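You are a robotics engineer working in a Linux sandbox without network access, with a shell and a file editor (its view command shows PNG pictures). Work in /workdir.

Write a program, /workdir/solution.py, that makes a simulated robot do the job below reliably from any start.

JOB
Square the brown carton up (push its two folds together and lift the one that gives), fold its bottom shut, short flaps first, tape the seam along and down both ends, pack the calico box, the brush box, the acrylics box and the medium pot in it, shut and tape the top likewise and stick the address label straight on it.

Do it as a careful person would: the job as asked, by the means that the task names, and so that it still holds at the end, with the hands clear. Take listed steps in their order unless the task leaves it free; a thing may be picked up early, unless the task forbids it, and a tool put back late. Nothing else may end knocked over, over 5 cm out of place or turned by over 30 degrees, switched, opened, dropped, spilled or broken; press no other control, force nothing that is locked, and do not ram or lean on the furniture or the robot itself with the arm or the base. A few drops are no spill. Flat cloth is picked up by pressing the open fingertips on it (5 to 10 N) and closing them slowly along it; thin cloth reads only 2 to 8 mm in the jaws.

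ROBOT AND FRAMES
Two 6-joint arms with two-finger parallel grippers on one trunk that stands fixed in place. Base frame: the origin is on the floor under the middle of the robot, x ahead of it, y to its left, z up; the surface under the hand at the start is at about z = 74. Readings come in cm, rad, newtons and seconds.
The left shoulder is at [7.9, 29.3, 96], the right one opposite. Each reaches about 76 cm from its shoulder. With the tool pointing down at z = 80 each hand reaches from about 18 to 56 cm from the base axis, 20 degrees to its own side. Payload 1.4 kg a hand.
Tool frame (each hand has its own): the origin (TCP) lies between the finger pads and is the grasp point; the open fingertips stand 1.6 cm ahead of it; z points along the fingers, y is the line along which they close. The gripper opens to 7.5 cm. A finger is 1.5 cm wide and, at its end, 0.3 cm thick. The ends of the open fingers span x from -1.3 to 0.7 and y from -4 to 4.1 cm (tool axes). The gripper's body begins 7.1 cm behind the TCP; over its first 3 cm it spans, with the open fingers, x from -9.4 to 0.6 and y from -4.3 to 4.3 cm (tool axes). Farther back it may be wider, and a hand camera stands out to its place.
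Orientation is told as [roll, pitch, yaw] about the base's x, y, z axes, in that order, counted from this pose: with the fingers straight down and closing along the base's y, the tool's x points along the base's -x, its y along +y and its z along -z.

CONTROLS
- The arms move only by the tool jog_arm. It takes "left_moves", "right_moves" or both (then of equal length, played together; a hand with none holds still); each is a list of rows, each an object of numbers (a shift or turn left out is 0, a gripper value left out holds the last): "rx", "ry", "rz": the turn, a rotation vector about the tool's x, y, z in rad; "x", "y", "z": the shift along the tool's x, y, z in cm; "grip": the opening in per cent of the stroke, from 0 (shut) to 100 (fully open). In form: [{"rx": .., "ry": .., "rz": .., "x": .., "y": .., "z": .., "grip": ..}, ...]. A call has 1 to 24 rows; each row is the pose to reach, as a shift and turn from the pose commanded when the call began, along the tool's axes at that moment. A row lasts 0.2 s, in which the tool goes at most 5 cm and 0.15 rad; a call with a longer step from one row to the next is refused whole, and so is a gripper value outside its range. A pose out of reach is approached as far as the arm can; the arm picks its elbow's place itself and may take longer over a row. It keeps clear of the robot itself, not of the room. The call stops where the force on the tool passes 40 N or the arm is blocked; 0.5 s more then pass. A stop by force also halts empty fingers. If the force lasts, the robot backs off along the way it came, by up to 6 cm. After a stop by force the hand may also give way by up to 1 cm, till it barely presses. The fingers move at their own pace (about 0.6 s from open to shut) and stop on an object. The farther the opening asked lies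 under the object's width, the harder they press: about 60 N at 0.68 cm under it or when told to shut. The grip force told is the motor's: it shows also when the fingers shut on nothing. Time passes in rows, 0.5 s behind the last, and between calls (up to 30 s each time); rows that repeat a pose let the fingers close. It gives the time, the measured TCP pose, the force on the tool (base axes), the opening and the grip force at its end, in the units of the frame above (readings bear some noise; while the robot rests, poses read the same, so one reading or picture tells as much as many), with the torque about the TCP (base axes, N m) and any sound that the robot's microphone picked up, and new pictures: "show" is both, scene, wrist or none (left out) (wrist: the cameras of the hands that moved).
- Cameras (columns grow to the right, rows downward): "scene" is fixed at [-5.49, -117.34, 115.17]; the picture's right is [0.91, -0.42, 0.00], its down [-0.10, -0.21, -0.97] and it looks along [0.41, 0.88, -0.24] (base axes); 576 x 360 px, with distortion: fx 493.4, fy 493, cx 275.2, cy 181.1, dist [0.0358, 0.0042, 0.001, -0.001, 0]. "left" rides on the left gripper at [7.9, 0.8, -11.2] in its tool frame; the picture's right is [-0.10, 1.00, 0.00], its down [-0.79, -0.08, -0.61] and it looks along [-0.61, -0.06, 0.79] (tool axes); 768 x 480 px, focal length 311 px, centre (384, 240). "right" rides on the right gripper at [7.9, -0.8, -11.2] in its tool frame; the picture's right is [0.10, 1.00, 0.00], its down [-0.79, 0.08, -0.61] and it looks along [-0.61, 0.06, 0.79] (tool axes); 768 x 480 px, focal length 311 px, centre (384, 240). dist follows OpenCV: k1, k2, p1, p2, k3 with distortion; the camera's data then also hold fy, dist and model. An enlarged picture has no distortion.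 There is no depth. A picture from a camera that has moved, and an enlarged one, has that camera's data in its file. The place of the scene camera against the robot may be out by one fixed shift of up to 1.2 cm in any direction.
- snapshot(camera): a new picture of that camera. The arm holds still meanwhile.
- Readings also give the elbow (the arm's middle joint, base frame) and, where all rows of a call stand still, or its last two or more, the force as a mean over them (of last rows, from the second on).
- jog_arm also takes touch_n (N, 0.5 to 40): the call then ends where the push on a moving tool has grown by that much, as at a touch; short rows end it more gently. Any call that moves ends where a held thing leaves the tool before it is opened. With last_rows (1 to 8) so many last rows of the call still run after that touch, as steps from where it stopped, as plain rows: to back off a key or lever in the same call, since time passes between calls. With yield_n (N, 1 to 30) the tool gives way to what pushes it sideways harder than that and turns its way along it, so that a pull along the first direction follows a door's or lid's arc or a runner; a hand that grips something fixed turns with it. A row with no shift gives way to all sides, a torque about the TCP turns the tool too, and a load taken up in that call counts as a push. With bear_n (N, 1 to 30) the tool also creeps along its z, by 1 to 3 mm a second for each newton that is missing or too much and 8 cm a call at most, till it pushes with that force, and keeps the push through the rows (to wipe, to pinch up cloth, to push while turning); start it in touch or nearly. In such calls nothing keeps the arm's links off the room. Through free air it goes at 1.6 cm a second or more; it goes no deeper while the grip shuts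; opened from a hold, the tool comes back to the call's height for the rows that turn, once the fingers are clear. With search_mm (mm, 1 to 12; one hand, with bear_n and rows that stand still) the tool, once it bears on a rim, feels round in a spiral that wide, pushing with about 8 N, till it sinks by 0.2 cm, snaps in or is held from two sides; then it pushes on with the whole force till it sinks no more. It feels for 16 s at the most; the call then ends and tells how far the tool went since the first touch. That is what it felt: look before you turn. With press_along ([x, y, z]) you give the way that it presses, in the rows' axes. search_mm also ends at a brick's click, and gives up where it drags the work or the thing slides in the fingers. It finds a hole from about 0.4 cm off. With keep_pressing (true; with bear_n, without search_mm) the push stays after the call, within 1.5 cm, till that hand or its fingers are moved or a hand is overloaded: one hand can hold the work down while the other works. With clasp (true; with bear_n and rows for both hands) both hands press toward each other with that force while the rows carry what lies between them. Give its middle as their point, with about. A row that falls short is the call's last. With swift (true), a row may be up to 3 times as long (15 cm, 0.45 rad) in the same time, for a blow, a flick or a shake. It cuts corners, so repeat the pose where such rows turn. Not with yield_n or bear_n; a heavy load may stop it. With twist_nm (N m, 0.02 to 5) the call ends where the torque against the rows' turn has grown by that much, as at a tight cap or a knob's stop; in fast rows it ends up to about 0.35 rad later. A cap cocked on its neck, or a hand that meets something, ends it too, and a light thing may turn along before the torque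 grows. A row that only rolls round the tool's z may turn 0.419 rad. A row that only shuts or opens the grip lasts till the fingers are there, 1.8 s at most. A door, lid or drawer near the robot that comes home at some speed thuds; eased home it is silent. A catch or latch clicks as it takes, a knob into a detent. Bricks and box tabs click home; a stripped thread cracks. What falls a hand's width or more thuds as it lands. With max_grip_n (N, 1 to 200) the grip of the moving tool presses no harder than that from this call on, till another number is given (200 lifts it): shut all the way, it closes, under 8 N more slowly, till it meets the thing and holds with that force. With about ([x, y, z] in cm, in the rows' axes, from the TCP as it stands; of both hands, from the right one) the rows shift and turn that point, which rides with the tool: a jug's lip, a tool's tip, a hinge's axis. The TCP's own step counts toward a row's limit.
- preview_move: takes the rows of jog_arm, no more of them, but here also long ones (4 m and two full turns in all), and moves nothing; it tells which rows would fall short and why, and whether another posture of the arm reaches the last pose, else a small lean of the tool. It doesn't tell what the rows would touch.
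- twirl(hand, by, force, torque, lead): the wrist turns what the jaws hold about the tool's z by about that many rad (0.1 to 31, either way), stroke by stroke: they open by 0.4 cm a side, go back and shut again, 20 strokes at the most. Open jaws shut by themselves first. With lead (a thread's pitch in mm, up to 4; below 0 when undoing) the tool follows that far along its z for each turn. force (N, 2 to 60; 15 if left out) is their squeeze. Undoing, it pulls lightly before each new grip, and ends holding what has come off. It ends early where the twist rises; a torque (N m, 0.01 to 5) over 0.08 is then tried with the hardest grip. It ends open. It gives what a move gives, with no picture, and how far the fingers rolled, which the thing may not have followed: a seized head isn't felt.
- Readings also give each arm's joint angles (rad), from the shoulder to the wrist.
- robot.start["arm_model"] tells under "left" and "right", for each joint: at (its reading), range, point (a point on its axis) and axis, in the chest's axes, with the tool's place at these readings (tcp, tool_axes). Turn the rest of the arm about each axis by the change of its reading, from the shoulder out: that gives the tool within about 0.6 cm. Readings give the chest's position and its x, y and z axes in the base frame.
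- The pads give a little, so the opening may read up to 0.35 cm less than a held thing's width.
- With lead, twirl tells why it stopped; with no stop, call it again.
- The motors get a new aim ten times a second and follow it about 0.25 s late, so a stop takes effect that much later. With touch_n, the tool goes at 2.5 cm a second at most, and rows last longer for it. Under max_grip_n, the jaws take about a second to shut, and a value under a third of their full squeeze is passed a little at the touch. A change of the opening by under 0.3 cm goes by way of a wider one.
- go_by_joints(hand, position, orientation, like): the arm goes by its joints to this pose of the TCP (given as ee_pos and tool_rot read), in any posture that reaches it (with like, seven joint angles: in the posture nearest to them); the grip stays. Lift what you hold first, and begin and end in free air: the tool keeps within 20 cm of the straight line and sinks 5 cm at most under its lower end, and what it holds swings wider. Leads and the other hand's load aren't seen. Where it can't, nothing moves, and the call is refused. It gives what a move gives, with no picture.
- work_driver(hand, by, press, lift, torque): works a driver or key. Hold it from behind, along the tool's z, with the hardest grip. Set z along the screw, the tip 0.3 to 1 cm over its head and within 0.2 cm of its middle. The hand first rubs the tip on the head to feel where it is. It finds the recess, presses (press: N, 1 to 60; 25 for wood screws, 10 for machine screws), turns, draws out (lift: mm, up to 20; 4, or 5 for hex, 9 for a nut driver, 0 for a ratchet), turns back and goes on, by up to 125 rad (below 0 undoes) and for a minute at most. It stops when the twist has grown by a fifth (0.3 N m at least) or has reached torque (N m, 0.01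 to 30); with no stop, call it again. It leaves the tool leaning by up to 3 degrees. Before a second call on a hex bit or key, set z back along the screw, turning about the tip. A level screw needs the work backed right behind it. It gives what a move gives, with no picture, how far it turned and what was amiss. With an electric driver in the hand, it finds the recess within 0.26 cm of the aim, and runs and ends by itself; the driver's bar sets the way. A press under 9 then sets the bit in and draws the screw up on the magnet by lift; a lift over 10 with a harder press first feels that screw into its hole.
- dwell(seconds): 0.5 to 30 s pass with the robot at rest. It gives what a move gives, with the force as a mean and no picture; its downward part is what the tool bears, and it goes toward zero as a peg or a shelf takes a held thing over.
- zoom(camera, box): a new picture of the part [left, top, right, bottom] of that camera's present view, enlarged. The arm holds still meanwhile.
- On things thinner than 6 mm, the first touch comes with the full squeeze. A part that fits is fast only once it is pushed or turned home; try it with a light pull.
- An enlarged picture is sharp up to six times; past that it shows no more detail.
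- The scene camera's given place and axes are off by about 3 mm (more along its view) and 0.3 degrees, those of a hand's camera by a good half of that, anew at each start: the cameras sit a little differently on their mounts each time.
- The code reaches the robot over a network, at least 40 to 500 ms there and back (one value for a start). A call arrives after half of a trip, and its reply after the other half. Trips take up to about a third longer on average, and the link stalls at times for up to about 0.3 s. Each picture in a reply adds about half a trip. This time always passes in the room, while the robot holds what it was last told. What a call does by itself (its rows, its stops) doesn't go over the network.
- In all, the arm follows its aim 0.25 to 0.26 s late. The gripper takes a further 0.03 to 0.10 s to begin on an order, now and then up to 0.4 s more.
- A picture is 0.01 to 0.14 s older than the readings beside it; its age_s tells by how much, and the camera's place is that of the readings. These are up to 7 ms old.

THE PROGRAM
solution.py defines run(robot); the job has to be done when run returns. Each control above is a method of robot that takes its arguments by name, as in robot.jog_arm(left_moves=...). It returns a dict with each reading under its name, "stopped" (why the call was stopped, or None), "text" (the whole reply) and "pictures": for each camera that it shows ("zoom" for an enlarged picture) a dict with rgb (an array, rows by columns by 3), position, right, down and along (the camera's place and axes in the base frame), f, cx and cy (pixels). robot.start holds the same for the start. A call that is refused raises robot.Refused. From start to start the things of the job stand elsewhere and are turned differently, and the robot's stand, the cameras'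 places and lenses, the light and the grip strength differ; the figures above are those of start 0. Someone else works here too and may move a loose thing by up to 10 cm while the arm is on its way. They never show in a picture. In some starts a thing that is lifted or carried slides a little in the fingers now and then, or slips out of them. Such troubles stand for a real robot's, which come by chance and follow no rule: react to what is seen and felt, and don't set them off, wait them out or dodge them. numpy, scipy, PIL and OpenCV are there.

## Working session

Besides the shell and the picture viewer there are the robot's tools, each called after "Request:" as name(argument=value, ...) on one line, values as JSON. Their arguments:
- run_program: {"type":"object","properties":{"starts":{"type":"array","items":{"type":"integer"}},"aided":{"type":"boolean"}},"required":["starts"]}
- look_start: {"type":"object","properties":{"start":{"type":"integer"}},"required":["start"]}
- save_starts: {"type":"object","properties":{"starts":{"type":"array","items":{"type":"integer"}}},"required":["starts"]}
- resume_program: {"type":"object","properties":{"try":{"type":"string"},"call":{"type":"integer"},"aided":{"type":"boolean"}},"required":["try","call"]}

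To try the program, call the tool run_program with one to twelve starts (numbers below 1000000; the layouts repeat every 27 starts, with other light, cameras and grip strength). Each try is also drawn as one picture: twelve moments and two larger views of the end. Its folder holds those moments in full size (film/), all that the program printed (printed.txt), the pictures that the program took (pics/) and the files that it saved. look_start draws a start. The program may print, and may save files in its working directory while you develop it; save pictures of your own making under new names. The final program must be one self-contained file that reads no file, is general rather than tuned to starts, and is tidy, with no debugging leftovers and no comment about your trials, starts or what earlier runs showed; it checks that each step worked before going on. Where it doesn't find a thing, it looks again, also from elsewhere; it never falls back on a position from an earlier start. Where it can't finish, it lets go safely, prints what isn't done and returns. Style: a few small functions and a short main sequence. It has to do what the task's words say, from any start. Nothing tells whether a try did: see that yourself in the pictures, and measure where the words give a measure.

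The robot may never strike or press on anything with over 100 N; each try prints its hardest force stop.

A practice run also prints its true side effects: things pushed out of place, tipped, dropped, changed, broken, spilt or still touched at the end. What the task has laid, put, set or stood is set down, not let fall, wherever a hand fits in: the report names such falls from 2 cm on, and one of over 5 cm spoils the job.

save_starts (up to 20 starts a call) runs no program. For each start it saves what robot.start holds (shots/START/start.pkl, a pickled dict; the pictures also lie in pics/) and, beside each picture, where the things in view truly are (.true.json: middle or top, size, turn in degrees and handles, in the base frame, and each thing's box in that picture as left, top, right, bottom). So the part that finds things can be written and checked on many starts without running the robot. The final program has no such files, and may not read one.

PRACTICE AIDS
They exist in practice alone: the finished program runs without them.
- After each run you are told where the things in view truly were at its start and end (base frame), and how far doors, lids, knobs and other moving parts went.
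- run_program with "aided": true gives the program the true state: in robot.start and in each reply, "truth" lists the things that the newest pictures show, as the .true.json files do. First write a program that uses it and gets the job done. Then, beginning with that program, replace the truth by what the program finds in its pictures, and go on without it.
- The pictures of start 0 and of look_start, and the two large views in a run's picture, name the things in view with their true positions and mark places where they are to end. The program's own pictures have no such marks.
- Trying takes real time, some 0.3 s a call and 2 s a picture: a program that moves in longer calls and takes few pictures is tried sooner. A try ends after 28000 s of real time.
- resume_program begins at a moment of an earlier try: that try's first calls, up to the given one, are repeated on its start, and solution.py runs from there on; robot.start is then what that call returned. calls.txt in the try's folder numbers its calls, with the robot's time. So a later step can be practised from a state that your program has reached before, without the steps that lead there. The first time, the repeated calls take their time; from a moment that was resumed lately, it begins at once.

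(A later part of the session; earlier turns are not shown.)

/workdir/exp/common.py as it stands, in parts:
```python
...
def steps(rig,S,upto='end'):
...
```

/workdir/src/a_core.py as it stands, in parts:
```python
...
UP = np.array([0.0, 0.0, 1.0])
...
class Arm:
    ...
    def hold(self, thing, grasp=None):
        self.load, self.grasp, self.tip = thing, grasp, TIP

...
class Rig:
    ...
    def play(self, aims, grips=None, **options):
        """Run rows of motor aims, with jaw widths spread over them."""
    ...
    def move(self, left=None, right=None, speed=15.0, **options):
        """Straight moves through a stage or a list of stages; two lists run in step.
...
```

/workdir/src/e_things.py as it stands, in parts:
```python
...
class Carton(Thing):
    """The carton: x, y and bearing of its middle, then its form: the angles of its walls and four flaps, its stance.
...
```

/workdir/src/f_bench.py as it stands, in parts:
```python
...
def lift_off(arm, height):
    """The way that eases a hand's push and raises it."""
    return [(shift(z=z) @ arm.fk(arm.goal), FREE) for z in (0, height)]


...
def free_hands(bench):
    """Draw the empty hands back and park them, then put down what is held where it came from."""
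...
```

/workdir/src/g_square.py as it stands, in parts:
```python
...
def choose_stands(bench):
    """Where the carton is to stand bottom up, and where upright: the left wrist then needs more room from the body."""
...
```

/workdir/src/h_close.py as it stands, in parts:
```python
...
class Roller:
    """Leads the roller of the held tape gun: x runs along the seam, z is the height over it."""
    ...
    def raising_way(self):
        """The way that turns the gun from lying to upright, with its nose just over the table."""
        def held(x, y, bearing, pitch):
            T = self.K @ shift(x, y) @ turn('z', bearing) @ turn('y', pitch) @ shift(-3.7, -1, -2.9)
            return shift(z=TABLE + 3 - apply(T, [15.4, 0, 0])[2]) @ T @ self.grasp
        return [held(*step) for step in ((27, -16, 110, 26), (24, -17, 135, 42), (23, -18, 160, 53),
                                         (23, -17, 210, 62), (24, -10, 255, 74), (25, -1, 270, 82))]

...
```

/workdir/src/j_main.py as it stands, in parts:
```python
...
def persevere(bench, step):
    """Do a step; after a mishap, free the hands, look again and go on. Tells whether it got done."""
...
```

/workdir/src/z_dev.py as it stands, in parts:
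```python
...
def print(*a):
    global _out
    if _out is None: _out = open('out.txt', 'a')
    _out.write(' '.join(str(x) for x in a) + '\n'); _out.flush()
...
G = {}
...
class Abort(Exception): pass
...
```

```bash
cd /workdir && cat > exp/drop3.py <<'E'
def experiment(rig,S):
    steps(rig,S,'cal'); b=S['bench']; arm=rig.right; G['patience']=2; R=G['rec']; g=b.gun; b.stands=choose_stands(b)
    b.carton.values=np.r_[b.stand,90,90,45,90,50,1]; Carton.find=lambda *a,**k: True
    def tr():
        t=R.truth['red tape gun']; return f"true {t['centre']} y{t['yaw']} t{t['tilt']} est {g.values.round(0)} q{g.quarters}"
    for n in ('draw_gun','swivel_gun','roll_gun'):
        def wrapf(*a,f=globals()[n],n=n):
            print('>>',n,np.round(a[1:]).tolist(),tr()); f(*a); print('<<',tr())
        globals()[n]=wrapf
    print('== folded',tr())
    if not persevere(b,take_gun): return print('GAVE UP',tr())
    way=Roller(b).raising_way()
    try:
        rig.move(right=lift_off(arm,3.5)+way[:4],speed=12,hold=0)
        rig.play({'right':[arm.aim]*6},dict(right=3.4))
    except Unfinished: pass
    if G.get('dry'): arm.hold(None); g.values=np.array([63.,-47,195])
    free_hands(b); print('== dropped',tr())
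    print('== last',persevere(b,put_gun_back),tr())
E
./mk exp/drop3.py runs/129_start240/ck_cal.pkl 2>&1 | sed -E 's/true.*est//' | cut -c1-120; ./mk exp/drop3.py
```

```text
00:25:38
## dry resume
== folded  [ 65. -59.  29.] q0
>> swivel_gun [-23.0]  [ 65. -59.  29.] q0
<<  [ 63. -57.   6.] q0
   lean experiment:2332 right 0.0cm 9deg
== dropped  [ 63. -47. 195.] q0
>> draw_gun [[-8.0, -5.0, -0.0]]  [ 63. -47. 195.] q0
<<  [ 55. -52. 195.] q0
>> swivel_gun [-56.0]  [ 55. -52. 195.] q0
<<  [ 55. -58. 139.] q0
>> swivel_gun [-56.0]  [ 55. -58. 139.] q0
<<  [ 50. -61.  84.] q0
>> draw_gun [[3.0, 4.0, -0.0]]  [ 50. -61.  84.] q0
<<  [ 53. -58.  84.] q0
>> swivel_gun [-55.0]  [ 53. -58.  84.] q0
<<  [ 47. -55.  29.] q0
>> swivel_gun [23.0]  [ 63. -57.   6.] q0
<<  [ 65. -59.  29.] q0
== last True  [ 65. -59.  29.] q0
end 98 calls 224 s real 14 cpu 15
00:25:53
```

Request:
run_program(starts=[15,18,25,0,16,23,14,24,11], aided=true)

```text
start 15: the program ran to its end; ended at 408 s after 166 calls; force stops 0; side effects: none; picture: runs/130_start15/film.png
truly, at the start (base frame, cm): brown carton middle [48.3, -6.8, 74.2], turned -78.0 degrees; calico box middle [36.6, 11.3, 75.8], turned 3.0 degrees; brown carton inside top [44.2, -7.7, 81.8], turned -78.0 degrees; brush box middle [36.8, 19.6, 75.0], turned 37.0 degrees; acrylics box middle [28.2, 30.4, 75.7], turned 1.0 degrees; medium pot middle [50.7, 33.6, 75.9], turned -124.0 degrees; address label middle [57.5, 22.1, 81.5], turned -77.0 degrees; brown carton left bottom flap middle [39.5, -5.1, 74.8], turned to 0.0 degrees (shut 90.0, open 0.0); brown carton front bottom flap middle [39.9, -8.6, 74.2], turned to 0.0 degrees (shut 90.0, open 0.0); brown carton left wall middle [47.6, -3.4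, 74.8], turned to 2.0 degrees (shut 90.0, open 0.0); brown carton back bottom flap middle [43.0, -23.3, 75.1], turned to 0.0 degrees (shut 90.0, open 0.0); brown carton right bottom flap middle [44.1, -26.6, 74.4], turned to -0.0 degrees (shut 90.0, open 0.0); brown carton back wall middle [51.4, -21.5, 75.1], turned to 178.0 degrees (shut 90.0, open 0.0); brown carton left top flap middle [55.6, -1.7, 74.8], turned to 0.0 degrees (shut 90.0, open 0.0); brown carton front top flap middle [56.8, -5.0, 74.2], turned to 0.0 degrees (shut 90.0, open 0.0); label feeder middle [61.2, 23.0, 77.7], turned -77.0 degrees
truly, at the end (base frame, cm): calico box middle [36.6, 11.3, 75.8], turned 3.0 degrees; brown carton inside top [44.3, -7.5, 81.8], turned -79.0 degrees; brush box middle [36.8, 19.6, 75.0], turned 37.0 degrees; acrylics box middle [28.2, 30.4, 75.7], turned 1.0 degrees; medium pot middle [50.7, 33.6, 75.9], turned -124.0 degrees; address label middle [57.5, 22.1, 81.5], turned -77.0 degrees; red tape gun middle [63.3, -40.7, 76.9], turned 34.0 degrees; brown carton right wall middle [52.0, -24.8, 74.4], turned to 2.0 degrees (shut 90.0, open 0.0); brown carton right bottom flap middle [43.9, -26.4, 74.4], turned to -0.0 degrees (shut 90.0, open 0.0); brown carton back wall middle [51.3, -21.4, 75.1], turned to 178.0 degrees (shut 90.0, open 0.0); brown carton back bottom flap middle [42.9, -23.1, 75.1], turned to 0.1 degrees (shut 90.0, open 0.0); brown carton right top flap middle [60.1, -23.2, 74.4], turned to -0.0 degrees (shut 90.0, open 0.0); brown carton back top flap middle [59.8, -19.7, 75.1], turned to 0.0 degrees (shut 90.0, open 0.0); used round brush middle [20.5, 64.4, 84.1], turned -45.0 degrees; used flat brush middle [21.5, 64.7, 84.6], turned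 -45.0 degrees; used filbert brush middle [21.7, 65.9, 83.6], turned -45.0 degrees
truly, parts that move: brown carton left bottom flap turns from 90 (shut) to 0 (open) degrees: 0 at the start, 0 to 0 on the way, 0 at the end; brown carton front bottom flap turns from 90 (shut) to 0 (open) degrees: 0 at the start, 0 to 0 on the way, 0 at the end; brown carton left wall turns from 90 (shut) to 0 (open) degrees: 2 at the start, 2 to 2 on the way, 2 at the end; brown carton back bottom flap turns from 90 (shut) to 0 (open) degrees: 0 at the start, 0 to 0.1 on the way, 0.1 at the end; brown carton right bottom flap turns from 90 (shut) to 0 (open) degrees: -0 at the start, -0 to -0 on the way, -0 at the end; brown carton back wall turns from 90 (shut) to 0 (open) degrees: 178 at the start, 178 to 178 on the way, 178 at the end; brown carton left top flap turns from 90 (shut) to 0 (open) degrees: 0 at the start, 0 to 0 on the way, 0 at the end; brown carton front top flap turns from 90 (shut) to 0 (open) degrees: 0 at the start, 0 to 0 on the way, 0 at the end

start 18: the program ran to its end; ended at 305 s after 122 calls; force stops 0; side effects: none; picture: runs/130_start18/film.png
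truly, at the start (base frame, cm): brown carton middle [51.6, -11.8, 74.2], turned -82.0 degrees; calico box middle [40.8, 7.6, 75.8], turned 15.0 degrees; brown carton inside top [47.4, -12.4, 81.8], turned -82.0 degrees; brush box middle [40.0, 13.4, 75.0], turned 18.0 degrees; acrylics box middle [36.2, 29.7, 75.7], turned 10.0 degrees; medium pot middle [50.9, 29.8, 75.9], turned -145.0 degrees; address label middle [59.9, 23.5, 81.5], turned -57.0 degrees; brown carton left bottom flap middle [42.9, -9.5, 74.8], turned to 0.0 degrees (shut 90.0, open 0.0); brown carton front bottom flap middle [43.0, -13.0, 74.2], turned to 0.0 degrees (shut 90.0, open 0.0); brown carton back bottom flap middle [45.1, -27.9, 75.1], turned to 0.0 degrees (shut 90.0, open 0.0); brown carton left wall middle [51.1, -8.3, 74.8], turned to 2.0 degrees (shut 90.0, open 0.0); brown carton right bottom flap middle [46.0, -31.3, 74.4], turned to -0.0 degrees (shut 90.0, open 0.0); brown carton back wall middle [53.7, -26.7, 75.1], turned to 178.0 degrees (shut 90.0, open 0.0); brown carton right wall middle [54.2, -30.2, 74.4], turned to 2.0 degrees (shut 90.0, open 0.0); brown carton left top flap middle [59.2, -7.2, 74.8], turned to 0.0 degrees (shut 90.0, open 0.0); brown carton front top flap middle [60.1, -10.6, 74.2], turned to 0.0 degrees (shut 90.0, open 0.0)
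truly, at the end (base frame, cm): calico box middle [40.8, 7.6, 75.8], turned 15.0 degrees; brown carton inside top [45.5, -8.5, 81.9], turned -92.0 degrees; brush box middle [40.0, 13.4, 75.0], turned 18.0 degrees; acrylics box middle [36.2, 29.7, 75.7], turned 10.0 degrees; medium pot middle [50.9, 29.8, 75.9], turned -145.0 degrees; address label middle [59.9, 23.5, 81.5], turned -57.0 degrees; red tape gun middle [59.8, -43.6, 76.9], turned -38.0 degrees; brown carton right wall middle [49.0, -27.1, 74.4], turned to 2.0 degrees (shut 90.0, open 0.0); brown carton back wall middle [49.2, -23.6, 75.1], turned to 178.0 degrees (shut 90.0, open 0.0); brown carton back top flap middle [57.8, -23.9, 75.1], turned to 0.1 degrees (shut 90.0, open 0.0); brown carton back bottom flap middle [40.5, -23.3, 75.0], turned to 0.5 degrees (shut 90.0, open 0.0); brown carton front top flap middle [58.3, -8.9, 74.3], turned to 0.3 degrees (shut 90.0, open 0.0); used round brush middle [24.1, 60.8, 84.1], turned -45.0 degrees; used flat brush middle [25.1, 61.2, 84.6], turned -45.0 degrees; brown carton front bottom flap middle [41.1, -8.3, 74.2], turned to -0.0 degrees (shut 90.0, open 0.0); used filbert brush middle [25.2, 62.4, 83.6], turned -45.0 degrees
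truly, parts that move: brown carton left bottom flap turns from 90 (shut) to 0 (open) degrees: 0 at the start, 0 to 0 on the way, 0 at the end; brown carton front bottom flap turns from 90 (shut) to 0 (open) degrees: 0 at the start, 0 to 0.1 on the way, -0 at the end; brown carton back bottom flap turns from 90 (shut) to 0 (open) degrees: 0 at the start, 0 to 0.5 on the way, 0.5 at the end; brown carton left wall turns from 90 (shut) to 0 (open) degrees: 2 at the start, 2 to 2 on the way, 2 at the end; brown carton right bottom flap turns from 90 (shut) to 0 (open) degrees: -0 at the start, -0.1 to -0 on the way, -0.1 at the end; brown carton back wall turns from 90 (shut) to 0 (open) degrees: 178 at the start, 178 to 178 on the way, 178 at the end; brown carton right wall turns from 90 (shut) to 0 (open) degrees: 2 at the start, 2 to 2 on the way, 2 at the end; brown carton left top flap turns from 90 (shut) to 0 (open) degrees: 0 at the start, 0 to 0.1 on the way, 0.1 at the end

start 25: the program ran to its end; ended at 354 s after 131 calls; force stops 0; side effects: none; picture: runs/130_start25/film.png
truly, at the start (base frame, cm): brown carton middle [48.7, -12.6, 74.2], turned -87.0 degrees; calico box middle [36.6, 0.4, 75.8], turned 16.0 degrees; brown carton inside top [44.5, -12.9, 81.8], turned -87.0 degrees; brush box middle [36.8, 6.3, 75.0], turned 11.0 degrees; acrylics box middle [27.7, 18.4, 75.7], turned -111.0 degrees; medium pot middle [46.3, 25.9, 75.9], turned 19.0 degrees; address label middle [53.1, 14.5, 81.5], turned -98.0 degrees; brown carton left bottom flap middle [40.2, -9.6, 74.8], turned to 0.0 degrees (shut 90.0, open 0.0); brown carton front bottom flap middle [40.0, -13.1, 74.2], turned to 0.0 degrees (shut 90.0,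 open 0.0); brown carton left wall middle [48.5, -9.1, 74.8], turned to 2.0 degrees (shut 90.0, open 0.0); brown carton back bottom flap middle [40.9, -28.1, 75.1], turned to 0.0 degrees (shut 90.0, open 0.0); label feeder middle [56.9, 14.0, 77.7], turned -98.0 degrees; brown carton right bottom flap middle [41.5, -31.6, 74.4], turned to -0.0 degrees (shut 90.0, open 0.0); brown carton back wall middle [49.5, -27.6, 75.1], turned to 178.0 degrees (shut 90.0, open 0.0); brown carton left top flap middle [56.7, -8.6, 74.8], turned to 0.0 degrees (shut 90.0, open 0.0); brown carton front top flap middle [57.3, -12.1, 74.2], turned to 0.0 degrees (shut 90.0, open 0.0)
truly, at the end (base frame, cm): calico box middle [36.6, 0.4, 75.8], turned 16.0 degrees; brown carton inside top [44.4, -12.7, 81.8], turned -87.0 degrees; brush box middle [36.8, 6.3, 75.0], turned 11.0 degrees; acrylics box middle [27.7, 18.4, 75.7], turned -111.0 degrees; medium pot middle [46.3, 25.9, 75.9], turned 19.0 degrees; address label middle [53.1, 14.5, 81.5], turned -98.0 degrees; used round brush middle [17.0, 53.8, 84.1], turned -45.0 degrees; used flat brush middle [18.0, 54.1, 84.6], turned -45.0 degrees; brown brush pot middle [16.3, 55.9, 80.2], turned -45.0 degrees; red tape gun middle [49.1, -63.9, 76.7], turned 22.0 degrees; brown carton right bottom flap middle [41.4, -31.4, 74.4], turned to 0.0 degrees (shut 90.0, open 0.0)
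truly, parts that move: brown carton left bottom flap turns from 90 (shut) to 0 (open) degrees: 0 at the start, 0 to 0 on the way, 0 at the end; brown carton front bottom flap turns from 90 (shut) to 0 (open) degrees: 0 at the start, 0 to 0 on the way, 0 at the end; brown carton left wall turns from 90 (shut) to 0 (open) degrees: 2 at the start, 2 to 2 on the way, 2 at the end; brown carton back bottom flap turns from 90 (shut) to 0 (open) degrees: 0 at the start, 0 to 0 on the way, 0 at the end; brown carton right bottom flap turns from 90 (shut) to 0 (open) degrees: -0 at the start, -0 to -0 on the way, 0 at the end; brown carton back wall turns from 90 (shut) to 0 (open) degrees: 178 at the start, 178 to 178 on the way, 178 at the end; brown carton left top flap turns from 90 (shut) to 0 (open) degrees: 0 at the start, 0 to 0 on the way, 0 at the end; brown carton front top flap turns from 90 (shut) to 0 (open) degrees: 0 at the start, 0 to 0 on the way, 0 at the end

start 0: the program ran to its end; ended at 273 s after 113 calls; force stops 0; side effects: none; picture: runs/130_start0/film.png
truly, at the start (base frame, cm): brown carton middle [52.0, -15.9, 74.2], turned -97.0 degrees; calico box middle [40.8, 2.0, 75.8], turned 14.0 degrees; brown carton inside top [47.8, -15.3, 81.8], turned -97.0 degrees; brush box middle [42.7, 11.3, 75.0], turned 22.0 degrees; acrylics box middle [30.5, 20.4, 75.7], turned 176.0 degrees; medium pot middle [58.1, 25.1, 75.9], turned -75.0 degrees; address label middle [61.5, 11.3, 81.5], turned -99.0 degrees; brown carton front bottom flap middle [43.4, -14.8, 74.2], turned to 0.0 degrees (shut 90.0, open 0.0); brown carton back bottom flap middle [41.5, -29.6, 75.1], turned to 0.0 degrees (shut 90.0, open 0.0); brown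 carton left bottom flap middle [44.3, -11.3, 74.8], turned to 0.0 degrees (shut 90.0, open 0.0); brown carton right bottom flap middle [41.5, -33.2, 74.4], turned to -0.0 degrees (shut 90.0, open 0.0); brown carton back wall middle [50.1, -30.7, 75.1], turned to 178.0 degrees (shut 90.0, open 0.0); brown carton left wall middle [52.5, -12.4, 74.8], turned to 2.0 degrees (shut 90.0, open 0.0); brown carton right wall middle [49.7, -34.2, 74.4], turned to 2.0 degrees (shut 90.0, open 0.0); brown carton front top flap middle [60.6, -17.0, 74.2], turned to 0.0 degrees (shut 90.0, open 0.0); brown carton back top flap middle [58.7, -31.8, 75.1], turned to 0.0 degrees (shut 90.0, open 0.0)
truly, at the end (base frame, cm): brown carton middle [47.8, -14.7, 74.2], turned -127.0 degrees; calico box middle [40.8, 2.4, 75.8], turned 16.0 degrees; brown carton inside top [44.5, -12.1, 81.9], turned -127.0 degrees; brush box middle [42.7, 11.3, 75.0], turned 22.0 degrees; acrylics box middle [30.5, 20.4, 75.7], turned 176.0 degrees; medium pot middle [58.1, 25.1, 75.9], turned -75.0 degrees; address label middle [61.5, 11.3, 81.5], turned -99.0 degrees; red tape gun middle [66.0, -48.1, 76.9], turned 4.0 degrees; brown carton right top flap middle [43.2, -34.4, 74.4], turned to -0.0 degrees (shut 90.0, open 0.0); brown carton back top flap middle [45.7, -31.8, 75.1], turned to 0.4 degrees (shut 90.0, open 0.0); brown carton right wall middle [36.6, -29.4, 74.4], turned to 2.0 degrees (shut 90.0, open 0.0); brown carton back wall middle [38.8, -26.6, 75.1], turned to 178.0 degrees (shut 90.0, open 0.0); brown carton front top flap middle [54.7, -19.9, 74.2], turned to 0.0 degrees (shut 90.0, open 0.0); brown carton left top flap middle [56.5, -16.8, 74.8], turned to 0.2 degrees (shut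 90.0, open 0.0); brown carton right bottom flap middle [30.1, -24.4, 74.4], turned to 0.1 degrees (shut 90.0, open 0.0); brown carton back bottom flap middle [31.9, -21.4, 75.1], turned to 0.1 degrees (shut 90.0, open 0.0)
truly, parts that move: brown carton front bottom flap turns from 90 (shut) to 0 (open) degrees: 0 at the start, 0 to 0 on the way, -0 at the end; brown carton back bottom flap turns from 90 (shut) to 0 (open) degrees: 0 at the start, 0 to 0.1 on the way, 0.1 at the end; brown carton left bottom flap turns from 90 (shut) to 0 (open) degrees: 0 at the start, 0 to 0.1 on the way, 0.1 at the end; brown carton right bottom flap turns from 90 (shut) to 0 (open) degrees: -0 at the start, -0 to 0.1 on the way, 0.1 at the end; brown carton back wall turns from 90 (shut) to 0 (open) degrees: 178 at the start, 178 to 178 on the way, 178 at the end; brown carton left wall turns from 90 (shut) to 0 (open) degrees: 2 at the start, 2 to 2 on the way, 2 at the end; brown carton right wall turns from 90 (shut) to 0 (open) degrees: 2 at the start, 2 to 2 on the way, 2 at the end; brown carton front top flap turns from 90 (shut) to 0 (open) degrees: 0 at the start, 0 to 0 on the way, 0 at the end

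start 16: the program ran to its end; ended at 527 s after 172 calls; force stops 0; side effects: none; picture: runs/130_start16/film.png
truly, at the start (base frame, cm): brown carton middle [47.9, -12.0, 74.2], turned -74.0 degrees; calico box middle [39.8, 4.5, 75.8], turned 20.0 degrees; brown carton inside top [43.8, -13.2, 81.8], turned -74.0 degrees; brush box middle [38.9, 25.7, 75.0], turned -47.0 degrees; acrylics box middle [34.2, 15.8, 75.7], turned 18.0 degrees; medium pot middle [27.4, 26.7, 75.9], turned 160.0 degrees; address label middle [53.3, 22.9, 81.5], turned -71.0 degrees; brown carton left bottom flap middle [39.0, -10.9, 74.8], turned to 0.0 degrees (shut 90.0, open 0.0); brown carton front bottom flap middle [39.6, -14.4, 74.2], turned to 0.0 degrees (shut 90.0, open 0.0); brown carton left wall middle [46.9, -8.7, 74.8], turned to 2.0 degrees (shut 90.0, open 0.0); label feeder middle [56.9, 24.1, 77.7], turned -71.0 degrees; brown carton back bottom flap middle [43.7, -28.8, 75.1], turned to 0.0 degrees (shut 90.0, open 0.0); brown carton right bottom flap middle [45.1, -32.1, 74.4], turned to -0.0 degrees (shut 90.0, open 0.0); brown carton left top flap middle [54.8, -6.4, 74.8], turned to 0.0 degrees (shut 90.0, open 0.0); brown carton back wall middle [52.0, -26.4, 75.1], turned to 178.0 degrees (shut 90.0, open 0.0); brown carton front top flap middle [56.2, -9.7, 74.2], turned to 0.0 degrees (shut 90.0, open 0.0)
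truly, at the end (base frame, cm): brown carton middle [47.5, -10.3, 74.2], turned -77.0 degrees; calico box middle [39.8, 4.5, 75.8], turned 20.0 degrees; brown carton inside top [43.4, -11.2, 81.9], turned -77.0 degrees; brush box middle [38.9, 25.7, 75.0], turned -47.0 degrees; acrylics box middle [34.2, 15.8, 75.7], turned 18.0 degrees; medium pot middle [27.4, 26.7, 75.9], turned 160.0 degrees; address label middle [53.3, 22.9, 81.5], turned -71.0 degrees; red tape gun middle [52.4, -44.7, 78.9], turned -23.0 degrees; used round brush middle [20.5, 57.3, 84.1], turned -45.0 degrees; used flat brush middle [21.5, 57.6, 84.6], turned -45.0 degrees; used filbert brush middle [21.7, 58.8, 83.6], turned -45.0 degrees; brown brush pot middle [19.8, 59.4, 80.2], turned -45.0 degrees; brown carton right bottom flap middle [43.5, -30.2, 74.4], turned to -0.3 degrees (shut 90.0, open 0.0); brown carton right top flap middle [59.6, -26.5, 74.4], turned to -0.0 degrees (shut 90.0, open 0.0); brown carton back wall middle [50.8, -24.9, 75.1], turned to 178.0 degrees (shut 90.0, open 0.0); brown carton back bottom flap middle [42.4, -26.8, 75.1], turned to 0.7 degrees (shut 90.0, open 0.0)
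truly, parts that move: brown carton left bottom flap turns from 90 (shut) to 0 (open) degrees: 0 at the start, 0 to 0 on the way, 0 at the end; brown carton front bottom flap turns from 90 (shut) to 0 (open) degrees: 0 at the start, 0 to 0 on the way, 0 at the end; brown carton left wall turns from 90 (shut) to 0 (open) degrees: 2 at the start, 2 to 2 on the way, 2 at the end; brown carton back bottom flap turns from 90 (shut) to 0 (open) degrees: 0 at the start, 0 to 0.7 on the way, 0.7 at the end; brown carton right bottom flap turns from 90 (shut) to 0 (open) degrees: -0 at the start, -0.3 to -0 on the way, -0.3 at the end; brown carton left top flap turns from 90 (shut) to 0 (open) degrees: 0 at the start, 0 to 0.1 on the way, 0.1 at the end; brown carton back wall turns from 90 (shut) to 0 (open) degrees: 178 at the start, 178 to 178 on the way, 178 at the end; brown carton front top flap turns from 90 (shut) to 0 (open) degrees: 0 at the start, 0 to 0 on the way, -0 at the end

start 23: the program ran to its end; ended at 390 s after 141 calls; force stops 0; side effects: none; picture: runs/130_start23/film.png
truly, at the start (base frame, cm): brown carton middle [44.6, -17.0, 74.2], turned -91.0 degrees; calico box middle [35.4, 1.9, 75.8], turned 21.0 degrees; brown carton inside top [40.4, -16.9, 81.8], turned -91.0 degrees; brush box middle [34.4, 5.6, 75.0], turned 20.0 degrees; acrylics box middle [27.8, 24.9, 75.7], turned -142.0 degrees; medium pot middle [41.0, 21.2, 75.9], turned 159.0 degrees; address label middle [52.0, 16.0, 81.5], turned -72.0 degrees; brown carton back bottom flap middle [35.8, -31.9, 75.1], turned to 0.0 degrees (shut 90.0, open 0.0); brown carton front bottom flap middle [36.0, -16.9, 74.2], turned to 0.0 degrees (shut 90.0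, open 0.0); brown carton left bottom flap middle [36.4, -13.4, 74.8], turned to 0.0 degrees (shut 90.0, open 0.0); brown carton back wall middle [44.5, -32.0, 75.1], turned to 178.0 degrees (shut 90.0, open 0.0); brown carton right bottom flap middle [36.2, -35.4, 74.4], turned to -0.0 degrees (shut 90.0, open 0.0); brown carton left wall middle [44.7, -13.5, 74.8], turned to 2.0 degrees (shut 90.0, open 0.0); brown carton right wall middle [44.4, -35.5, 74.4], turned to 2.0 degrees (shut 90.0, open 0.0); brown carton back top flap middle [53.1, -32.1, 75.1], turned to 0.0 degrees (shut 90.0, open 0.0); brown carton front top flap middle [53.3, -17.1, 74.2], turned to 0.0 degrees (shut 90.0, open 0.0)
truly, at the end (base frame, cm): calico box middle [35.4, 1.9, 75.8], turned 21.0 degrees; brown carton inside top [39.6, -14.4, 81.8], turned -124.0 degrees; brush box middle [34.4, 5.6, 75.0], turned 20.0 degrees; acrylics box middle [27.8, 24.9, 75.7], turned -142.0 degrees; medium pot middle [41.0, 21.2, 75.9], turned 159.0 degrees; address label middle [52.0, 16.0, 81.5], turned -72.0 degrees; brown carton right top flap middle [39.4, -36.7, 74.4], turned to -0.0 degrees (shut 90.0, open 0.0); brown carton back top flap middle [41.7, -34.1, 75.1], turned to 0.4 degrees (shut 90.0, open 0.0); red tape gun middle [57.1, -45.9, 80.2], turned -50.0 degrees; brown carton right wall middle [32.6, -32.1, 74.4], turned to 2.0 degrees (shut 90.0, open 0.0); brown carton back wall middle [34.6, -29.2, 75.1], turned to 178.0 degrees (shut 90.0, open 0.0); used round brush middle [17.0, 53.8, 84.1], turned -45.0 degrees; used flat brush middle [18.0, 54.1, 84.6], turned -45.0 degrees; used filbert brush middle [18.2, 55.3, 83.6], turned -45.0 degrees; brown carton right bottom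 flap middle [25.8, -27.4, 74.4], turned to 0.0 degrees (shut 90.0, open 0.0); brown carton back bottom flap middle [27.5, -24.3, 75.1], turned to 0.0 degrees (shut 90.0, open 0.0)
truly, parts that move: brown carton back bottom flap turns from 90 (shut) to 0 (open) degrees: 0 at the start, 0 to 0 on the way, 0 at the end; brown carton front bottom flap turns from 90 (shut) to 0 (open) degrees: 0 at the start, 0 to 0.1 on the way, 0.1 at the end; brown carton left bottom flap turns from 90 (shut) to 0 (open) degrees: 0 at the start, 0 to 0.1 on the way, 0.1 at the end; brown carton back wall turns from 90 (shut) to 0 (open) degrees: 178 at the start, 178 to 178 on the way, 178 at the end; brown carton right bottom flap turns from 90 (shut) to 0 (open) degrees: -0 at the start, -0 to -0 on the way, 0 at the end; brown carton left wall turns from 90 (shut) to 0 (open) degrees: 2 at the start, 2 to 2 on the way, 2 at the end; brown carton right wall turns from 90 (shut) to 0 (open) degrees: 2 at the start, 2 to 2 on the way, 2 at the end; brown carton back top flap turns from 90 (shut) to 0 (open) degrees: 0 at the start, 0 to 0.5 on the way, 0.4 at the end

start 14: the program ran to its end; ended at 297 s after 104 calls; force stops 0; side effects: none; picture: runs/130_start14/film.png
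truly, at the start (base frame, cm): brown carton middle [49.8, -10.3, 74.2], turned -69.0 degrees; calico box middle [33.9, 1.6, 75.8], turned 24.0 degrees; brown carton inside top [45.9, -11.8, 81.8], turned -69.0 degrees; brush box middle [37.5, 8.3, 75.0], turned 28.0 degrees; acrylics box middle [31.0, 19.8, 75.7], turned 64.0 degrees; medium pot middle [39.6, 27.0, 75.9], turned 97.0 degrees; address label middle [53.5, 16.1, 81.5], turned -94.0 degrees; brown carton left bottom flap middle [40.9, -10.0, 74.8], turned to 0.0 degrees (shut 90.0, open 0.0); brown carton front bottom flap middle [41.8, -13.4, 74.2], turned to 0.0 degrees (shut 90.0, open 0.0); label feeder middle [57.3, 15.8, 77.7], turned -94.0 degrees; brown carton left wall middle [48.6, -7.0, 74.8], turned to 2.0 degrees (shut 90.0, open 0.0); brown carton back bottom flap middle [47.1, -27.4, 75.1], turned to 0.0 degrees (shut 90.0, open 0.0); brown carton left top flap middle [56.3, -4.1, 74.8], turned to 0.0 degrees (shut 90.0, open 0.0); brown carton right bottom flap middle [48.8, -30.6, 74.4], turned to -0.0 degrees (shut 90.0, open 0.0); brown carton front top flap middle [57.9, -7.2, 74.2], turned to 0.0 degrees (shut 90.0, open 0.0); brown carton back wall middle [55.2, -24.3, 75.1], turned to 178.0 degrees (shut 90.0, open 0.0)
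truly, at the end (base frame, cm): calico box middle [33.9, 1.6, 75.8], turned 24.0 degrees; brown carton inside top [46.4, -10.8, 81.9], turned -72.0 degrees; brush box middle [37.5, 8.3, 75.0], turned 28.0 degrees; acrylics box middle [31.0, 19.8, 75.7], turned 64.0 degrees; medium pot middle [39.6, 27.0, 75.9], turned 97.0 degrees; address label middle [53.5, 16.1, 81.5], turned -94.0 degrees; red tape gun middle [51.3, -39.3, 82.7], turned -112.0 degrees; brown carton right bottom flap middle [48.2, -29.6, 74.4], turned to -0.1 degrees (shut 90.0, open 0.0); used round brush middle [17.0, 53.8, 84.1], turned -45.0 degrees; used flat brush middle [18.0, 54.1, 84.6], turned -45.0 degrees; brown carton back bottom flap middle [46.7, -26.4, 75.1], turned to 0.5 degrees (shut 90.0, open 0.0); brown carton right wall middle [56.0, -27.1, 74.4], turned to 2.0 degrees (shut 90.0, open 0.0); used filbert brush middle [18.2, 55.3, 83.6], turned -45.0 degrees; brown carton back wall middle [55.0, -23.8, 75.1], turned to 178.0 degrees (shut 90.0, open 0.0); brown carton right top flap middle [63.9, -24.6, 74.4], turned to 0.1 degrees (shut 90.0, open 0.0); brown brush pot middle [16.3, 55.9, 80.2], turned -45.0 degrees
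truly, parts that move: brown carton left bottom flap turns from 90 (shut) to 0 (open) degrees: 0 at the start, 0 to 0.2 on the way, 0.2 at the end; brown carton front bottom flap turns from 90 (shut) to 0 (open) degrees: 0 at the start, 0 to 0 on the way, 0 at the end; brown carton left wall turns from 90 (shut) to 0 (open) degrees: 2 at the start, 2 to 2 on the way, 2 at the end; brown carton back bottom flap turns from 90 (shut) to 0 (open) degrees: 0 at the start, 0 to 0.5 on the way, 0.5 at the end; brown carton left top flap turns from 90 (shut) to 0 (open) degrees: 0 at the start, 0 to 0.2 on the way, 0.2 at the end; brown carton right bottom flap turns from 90 (shut) to 0 (open) degrees: -0 at the start, -0.1 to -0 on the way, -0.1 at the end; brown carton front top flap turns from 90 (shut) to 0 (open) degrees: 0 at the start, 0 to 0.1 on the way, 0.1 at the end; brown carton back wall turns from 90 (shut) to 0 (open) degrees: 178 at the start, 178 to 178 on the way, 178 at the end

start 24: the program ran to its end; ended at 351 s after 133 calls; force stops 0; side effects: none; picture: runs/130_start24/film.png
truly, at the start (base frame, cm): brown carton middle [53.8, -16.2, 74.2], turned -85.0 degrees; calico box middle [40.3, -0.6, 75.8], turned 12.0 degrees; brown carton inside top [49.6, -16.6, 81.8], turned -85.0 degrees; brush box middle [39.9, 4.5, 75.0], turned 8.0 degrees; acrylics box middle [43.7, 22.1, 75.7], turned 93.0 degrees; medium pot middle [28.4, 12.0, 75.9], turned -133.0 degrees; address label middle [54.6, 11.4, 81.5], turned -97.0 degrees; brown carton left bottom flap middle [45.3, -13.4, 74.8], turned to 0.0 degrees (shut 90.0, open 0.0); brown carton front bottom flap middle [45.2, -16.9, 74.2], turned to 0.0 degrees (shut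 90.0, open 0.0); brown carton back bottom flap middle [46.4, -31.8, 75.1], turned to 0.0 degrees (shut 90.0, open 0.0); label feeder middle [58.4, 10.9, 77.7], turned -97.0 degrees; brown carton left wall middle [53.5, -12.7, 74.8], turned to 2.0 degrees (shut 90.0, open 0.0); brown carton right bottom flap middle [47.1, -35.3, 74.4], turned to -0.0 degrees (shut 90.0, open 0.0); brown carton back wall middle [55.0, -31.1, 75.1], turned to 178.0 degrees (shut 90.0, open 0.0); used round brush middle [20.6, 50.2, 84.1], turned -45.0 degrees; used flat brush middle [21.6, 50.6, 84.6], turned -45.0 degrees
truly, at the end (base frame, cm): brown carton middle [48.4, -9.7, 74.2], turned -91.0 degrees; calico box middle [39.6, 3.3, 75.8], turned 1.0 degrees; brown carton inside top [44.1, -9.6, 81.8], turned -91.0 degrees; brush box middle [39.7, 6.8, 75.0], turned 1.0 degrees; acrylics box middle [43.7, 22.1, 75.7], turned 93.0 degrees; medium pot middle [28.4, 12.0, 75.9], turned -133.0 degrees; address label middle [54.6, 11.4, 81.5], turned -97.0 degrees; red tape gun middle [64.6, -58.6, 76.9], turned 26.0 degrees; brown brush pot middle [19.8, 52.3, 80.2], turned -45.0 degrees; brown carton right top flap middle [56.1, -28.4, 74.4], turned to 0.0 degrees (shut 90.0, open 0.0); brown carton right wall middle [47.9, -28.3, 74.4], turned to 2.0 degrees (shut 90.0, open 0.0); brown carton right bottom flap middle [39.6, -28.0, 74.5], turned to 0.3 degrees (shut 90.0, open 0.0); brown carton back top flap middle [56.6, -24.9, 75.1], turned to 0.1 degrees (shut 90.0, open 0.0); brown carton back wall middle [48.0, -24.7, 75.1], turned to 178.0 degrees (shut 90.0, open 0.0); brown carton back bottom flap middle [39.3, -24.5, 75.1], turned to 0.1 degrees (shut 90.0, open 0.0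)
truly, parts that move: brown carton left bottom flap turns from 90 (shut) to 0 (open) degrees: 0 at the start, 0 to 0 on the way, 0 at the end; brown carton front bottom flap turns from 90 (shut) to 0 (open) degrees: 0 at the start, 0 to 0.1 on the way, 0.1 at the end; brown carton back bottom flap turns from 90 (shut) to 0 (open) degrees: 0 at the start, 0 to 0.1 on the way, 0.1 at the end; brown carton left wall turns from 90 (shut) to 0 (open) degrees: 2 at the start, 2 to 2 on the way, 2 at the end; brown carton right bottom flap turns from 90 (shut) to 0 (open) degrees: -0 at the start, -0 to 0.3 on the way, 0.3 at the end; brown carton back wall turns from 90 (shut) to 0 (open) degrees: 178 at the start, 178 to 178 on the way, 178 at the end; brown carton left top flap turns from 90 (shut) to 0 (open) degrees: 0 at the start, 0 to 0 on the way, 0 at the end; brown carton front top flap turns from 90 (shut) to 0 (open) degrees: 0 at the start, 0 to 0 on the way, 0 at the end

start 11: the program ran to its end; ended at 280 s after 105 calls; force stops 0; side effects: none; picture: runs/130_start11/film.png
truly, at the start (base frame, cm): brown carton middle [50.7, -22.5, 74.2], turned -79.0 degrees; calico box middle [44.0, 0.2, 75.8], turned 7.0 degrees; brown carton inside top [46.6, -23.3, 81.8], turned -79.0 degrees; brush box middle [36.0, -4.7, 75.0], turned -5.0 degrees; acrylics box middle [30.9, 10.3, 75.7], turned 40.0 degrees; medium pot middle [29.9, 20.7, 75.9], turned -139.0 degrees; address label middle [52.4, 11.5, 81.5], turned -50.0 degrees; brown carton left bottom flap middle [42.0, -20.6, 74.8], turned to 0.0 degrees (shut 90.0, open 0.0); brown carton front bottom flap middle [42.3, -24.2, 74.2], turned to 0.0 degrees (shut 90.0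, open 0.0); brown carton left wall middle [50.1, -19.1, 74.8], turned to 2.0 degrees (shut 90.0, open 0.0); brown carton back bottom flap middle [45.1, -38.9, 75.1], turned to 0.0 degrees (shut 90.0, open 0.0); label feeder middle [55.3, 14.0, 77.7], turned -50.0 degrees; brown carton right bottom flap middle [46.2, -42.2, 74.4], turned to -0.0 degrees (shut 90.0, open 0.0); brown carton back wall middle [53.6, -37.2, 75.1], turned to 178.0 degrees (shut 90.0, open 0.0); brown carton left top flap middle [58.2, -17.5, 74.8], turned to 0.0 degrees (shut 90.0, open 0.0); brown carton front top flap middle [59.2, -20.9, 74.2], turned to 0.0 degrees (shut 90.0, open 0.0)
truly, at the end (base frame, cm): brown carton middle [50.0, -21.7, 74.2], turned -77.0 degrees; calico box middle [44.0, 0.2, 75.8], turned 7.0 degrees; brown carton inside top [45.9, -22.7, 81.8], turned -77.0 degrees; brush box middle [36.0, -4.7, 75.0], turned -5.0 degrees; acrylics box middle [30.9, 10.3, 75.7], turned 40.0 degrees; medium pot middle [29.9, 20.7, 75.9], turned -139.0 degrees; address label middle [52.4, 11.5, 81.5], turned -50.0 degrees; red tape gun middle [62.9, -54.9, 76.9], turned 26.0 degrees; brown carton right bottom flap middle [46.2, -41.6, 74.4], turned to 0.1 degrees (shut 90.0, open 0.0); brown carton right wall middle [54.2, -39.7, 74.4], turned to 2.0 degrees (shut 90.0, open 0.0); brown carton back bottom flap middle [45.0, -38.3, 75.1], turned to 0.3 degrees (shut 90.0, open 0.0); brown carton back wall middle [53.4, -36.3, 75.1], turned to 178.0 degrees (shut 90.0, open 0.0); used round brush middle [20.6, 50.2, 84.1], turned -45.0 degrees; used flat brush middle [21.6, 50.6, 84.6], turned -45.0 degrees; brown carton right top flap middle [62.3, -37.8, 74.4], turned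 to 0.0 degrees (shut 90.0, open 0.0); brown carton back top flap middle [61.8, -34.3, 75.1], turned to 0.4 degrees (shut 90.0, open 0.0)
truly, parts that move: brown carton left bottom flap turns from 90 (shut) to 0 (open) degrees: 0 at the start, 0 to 0 on the way, -0 at the end; brown carton front bottom flap turns from 90 (shut) to 0 (open) degrees: 0 at the start, 0 to 0.3 on the way, 0.3 at the end; brown carton left wall turns from 90 (shut) to 0 (open) degrees: 2 at the start, 2 to 2 on the way, 2 at the end; brown carton back bottom flap turns from 90 (shut) to 0 (open) degrees: 0 at the start, 0 to 0.3 on the way, 0.3 at the end; brown carton right bottom flap turns from 90 (shut) to 0 (open) degrees: -0 at the start, -0 to 0.4 on the way, 0.1 at the end; brown carton back wall turns from 90 (shut) to 0 (open) degrees: 178 at the start, 178 to 178 on the way, 178 at the end; brown carton left top flap turns from 90 (shut) to 0 (open) degrees: 0 at the start, 0 to 0 on the way, 0 at the end; brown carton front top flap turns from 90 (shut) to 0 (open) degrees: 0 at the start, 0 to 0.1 on the way, 0.1 at the end
```

```bash
cd /workdir; cat > gl <<'E'
#!/bin/bash
r=$1; shift
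for s in "$@"; do echo -n "#### $s "; grep -E '^(>>|<<|==|Mishap|GAVE|EXC|setup|   at)' runs/${r}_start$s/out.txt | sed -n '/== folded/,$p' | sed -E 's/true //; s/^(>> [a-z_]+ \[[^t]*\]) \[[0-9].*/\1/; s/\. /  /g; s/ +/ /g; s/_gun//g; s/the tape gun //; s/\.[0-9]//g; s/, [78][0-9]\]/]/; s/, -?0\]/]/; s/^ at (\[[0-9]+\]).*>([a-z_]+>[a-z_]+)$/\1 \2/; s/^EXC Abort.*/ABORT/' | tr '\n' '|' | sed 's/|<</ </g; s/[][]//g' | cut -c1-1100; echo; done
E
chmod +x gl; ./gl 130 15 18 25 0 16 23 14 24 11
```

```text
#### 15 == folded 63, -41 y32 t0 est  64 -41 33. q0|== dropped 64, -47 y-165 t176 est  56 -43 43. q0|>> roll |>> draw -8, -7 < 56, -52 y-144 t180 est  58 -55 213. q2|>> swivel 63 < 53, -51 y-54 t176 est  58 -50 309. q2|Mishap: is not to be found.|99 roll>locate|>> draw -4, -6 < 50, -48 y-52 t90 est  51 -47 -53. q1|>> draw -6, -4 < 45, -52 y-63 t0 est  45 -53 -64. q0|== last True 63, -40 y34 t0 est  63 -41 34. q0|

#### 18 == folded 65, -49 y11 t0 est  65 -49 12. q0|== dropped 70, -51 y-122 t176 est  57 -43 42. q0|>> roll |>> draw -15, 0 < 56, -51 y-126 t180 est  59 -53 -129. q2|>> swivel 47 < 54, -50 y-60 t176 est  57 -48 -60. q2|>> swivel 23 < 52, -51 y-29 t176 est  56 -50 -34. q2|Mishap: is no longer where it was.|90 roll>take|>> roll |Mishap: is no longer where it was.|102 roll>take|>> roll |Mishap: is not in the fingers.|121 _check>check_load|ABORT|

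#### 25 == folded 61, -50 y20 t0 est  61 -50 20. q0|== dropped 61, -59 y173 t176 est  56 -43 42. q0|>> roll |>> draw -7, 4 < 55, -54 y175 t180 est  54 -58 174. q2|>> swivel -50 < 55, -60 y123 t176 est  53 -62 122. q2|>> swivel -48 < 51, -65 y72 t176 est  48 -63 71. q2|>> swivel -47|Mishap: is not to be found.|94 swivel>locate|Mishap: is not to be found.|112 right>locate|Mishap: is not to be found.|130 right>locate|ABORT|

#### 0 == folded 66, -48 y3 t0 est  65 -48 4. q0|== dropped 61, -45 y-172 t174 est  57 -43 40. q0|>> roll |>> draw -5, -9 < 56, -51 y-116 t176 est  60 -53 244. q2|>> swivel 39 < 54, -50 y-59 t176 est  58 -50 304. q2 < 53, -44 y-33 t90 est  54 -42 -35. q1|>> draw -4, -6 < 50, -49 y-48 t0 est  50 -49 -48. q0|== last True 66, -48 y4 t0 est  65 -48 4. q0|

#### 16 == folded 64, -52 y10 t0 est  64 -52 11. q0|== dropped 70, -52 y-136 t176 est  57 -43 42. q0|>> roll |>> draw -14, -0 < 57, -52 y-127 t180 est  60 -55 -130. q2|>> swivel 55 < 53, -51 y-47 t176 est  58 -51 -46. q2 < 50, -43 y-25 t90 est  50 -41 -25. q1|>> draw -3, -6 < 48, -48 y-41 t90 est  50 -48 -44. q3|>> draw 5, 5|Mishap: is not to be found.|129 locate>locate|Mishap: is not to be found.|150 right>locate|Mishap: is not to be found.|171 right>locate|ABORT|

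#### 23 == folded 59, -52 y21 t0 est  59 -52 22. q0|== dropped 60, -45 y177 t170 est  57 -43 42. q0|>> roll |>> draw -4, -10 < 57, -54 y-157 t176 est  58 -58 202. q2|>> swivel 63 < 54, -51 y-65 t176 est  56 -51 295. q2|>> swivel 23 < 52, -52 y-32 t176 est  56 -52 324. q2|Mishap: is not to be found.|104 roll>locate|Mishap: is not to be found.|122 right>locate|Mishap: is not to be found.|140 right>locate|ABORT|

#### 14 == folded 64, -54 y38 t0 est  64 -54 40. q0|>> swivel -23 < 64, -53 y7 t0 est  63 -53 7. q0|== dropped 51, -39 y-112 t90 est  57 -43 42. q0|Mishap: is not to be found.|65 right>locate|Mishap: is not to be found.|84 right>locate|Mishap: is not to be found.|103 right>locate|ABORT|

#### 24 == folded 64, -59 y27 t0 est  65 -59 29. q0|>> swivel -23 < 64, -58 y-2 t0 est  63 -58 -3. q0|== dropped 57, -47 y-180 t174 est  57 -43 42. q0|>> roll |>> draw -1, -8 < 56, -52 y-129 t179 est  59 -55 228. q2|>> swivel 47 < 53, -51 y-62 t176 est  56 -50 299. q2 < 54, -45 y-40 t90 est  56 -44 -42. q1|>> draw -5, -5 < 50, -50 y-53 t0 est  50 -51 -53. q0|>> swivel 23 < 64, -58 y26 t0 est  64 -58 27. q0|== last True 64, -58 y26 t0 est  64 -58 27. q0|

#### 11 == folded 66, -57 y27 t0 est  66 -58 30. q0|>> swivel -23 < 65, -56 y-3 t0 est  65 -57 -4. q0|== dropped 63, -40 y-137 t92 est  57 -43 41. q0|>> draw -5, 5 < 59, -36 y-125 t2 est  60 -37 -126. q0|>> draw -7, -13 < 54, -52 y-144 t5 est  55 -52 -145. q0|>> swivel 39 < 54, -51 y-84 t0 est  54 -52 -84. q0|>> swivel 30 < 62, -54 y26 t0 est  63 -55 27. q0|== last True 62, -54 y26 t0 est  63 -55 27. q0|
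```

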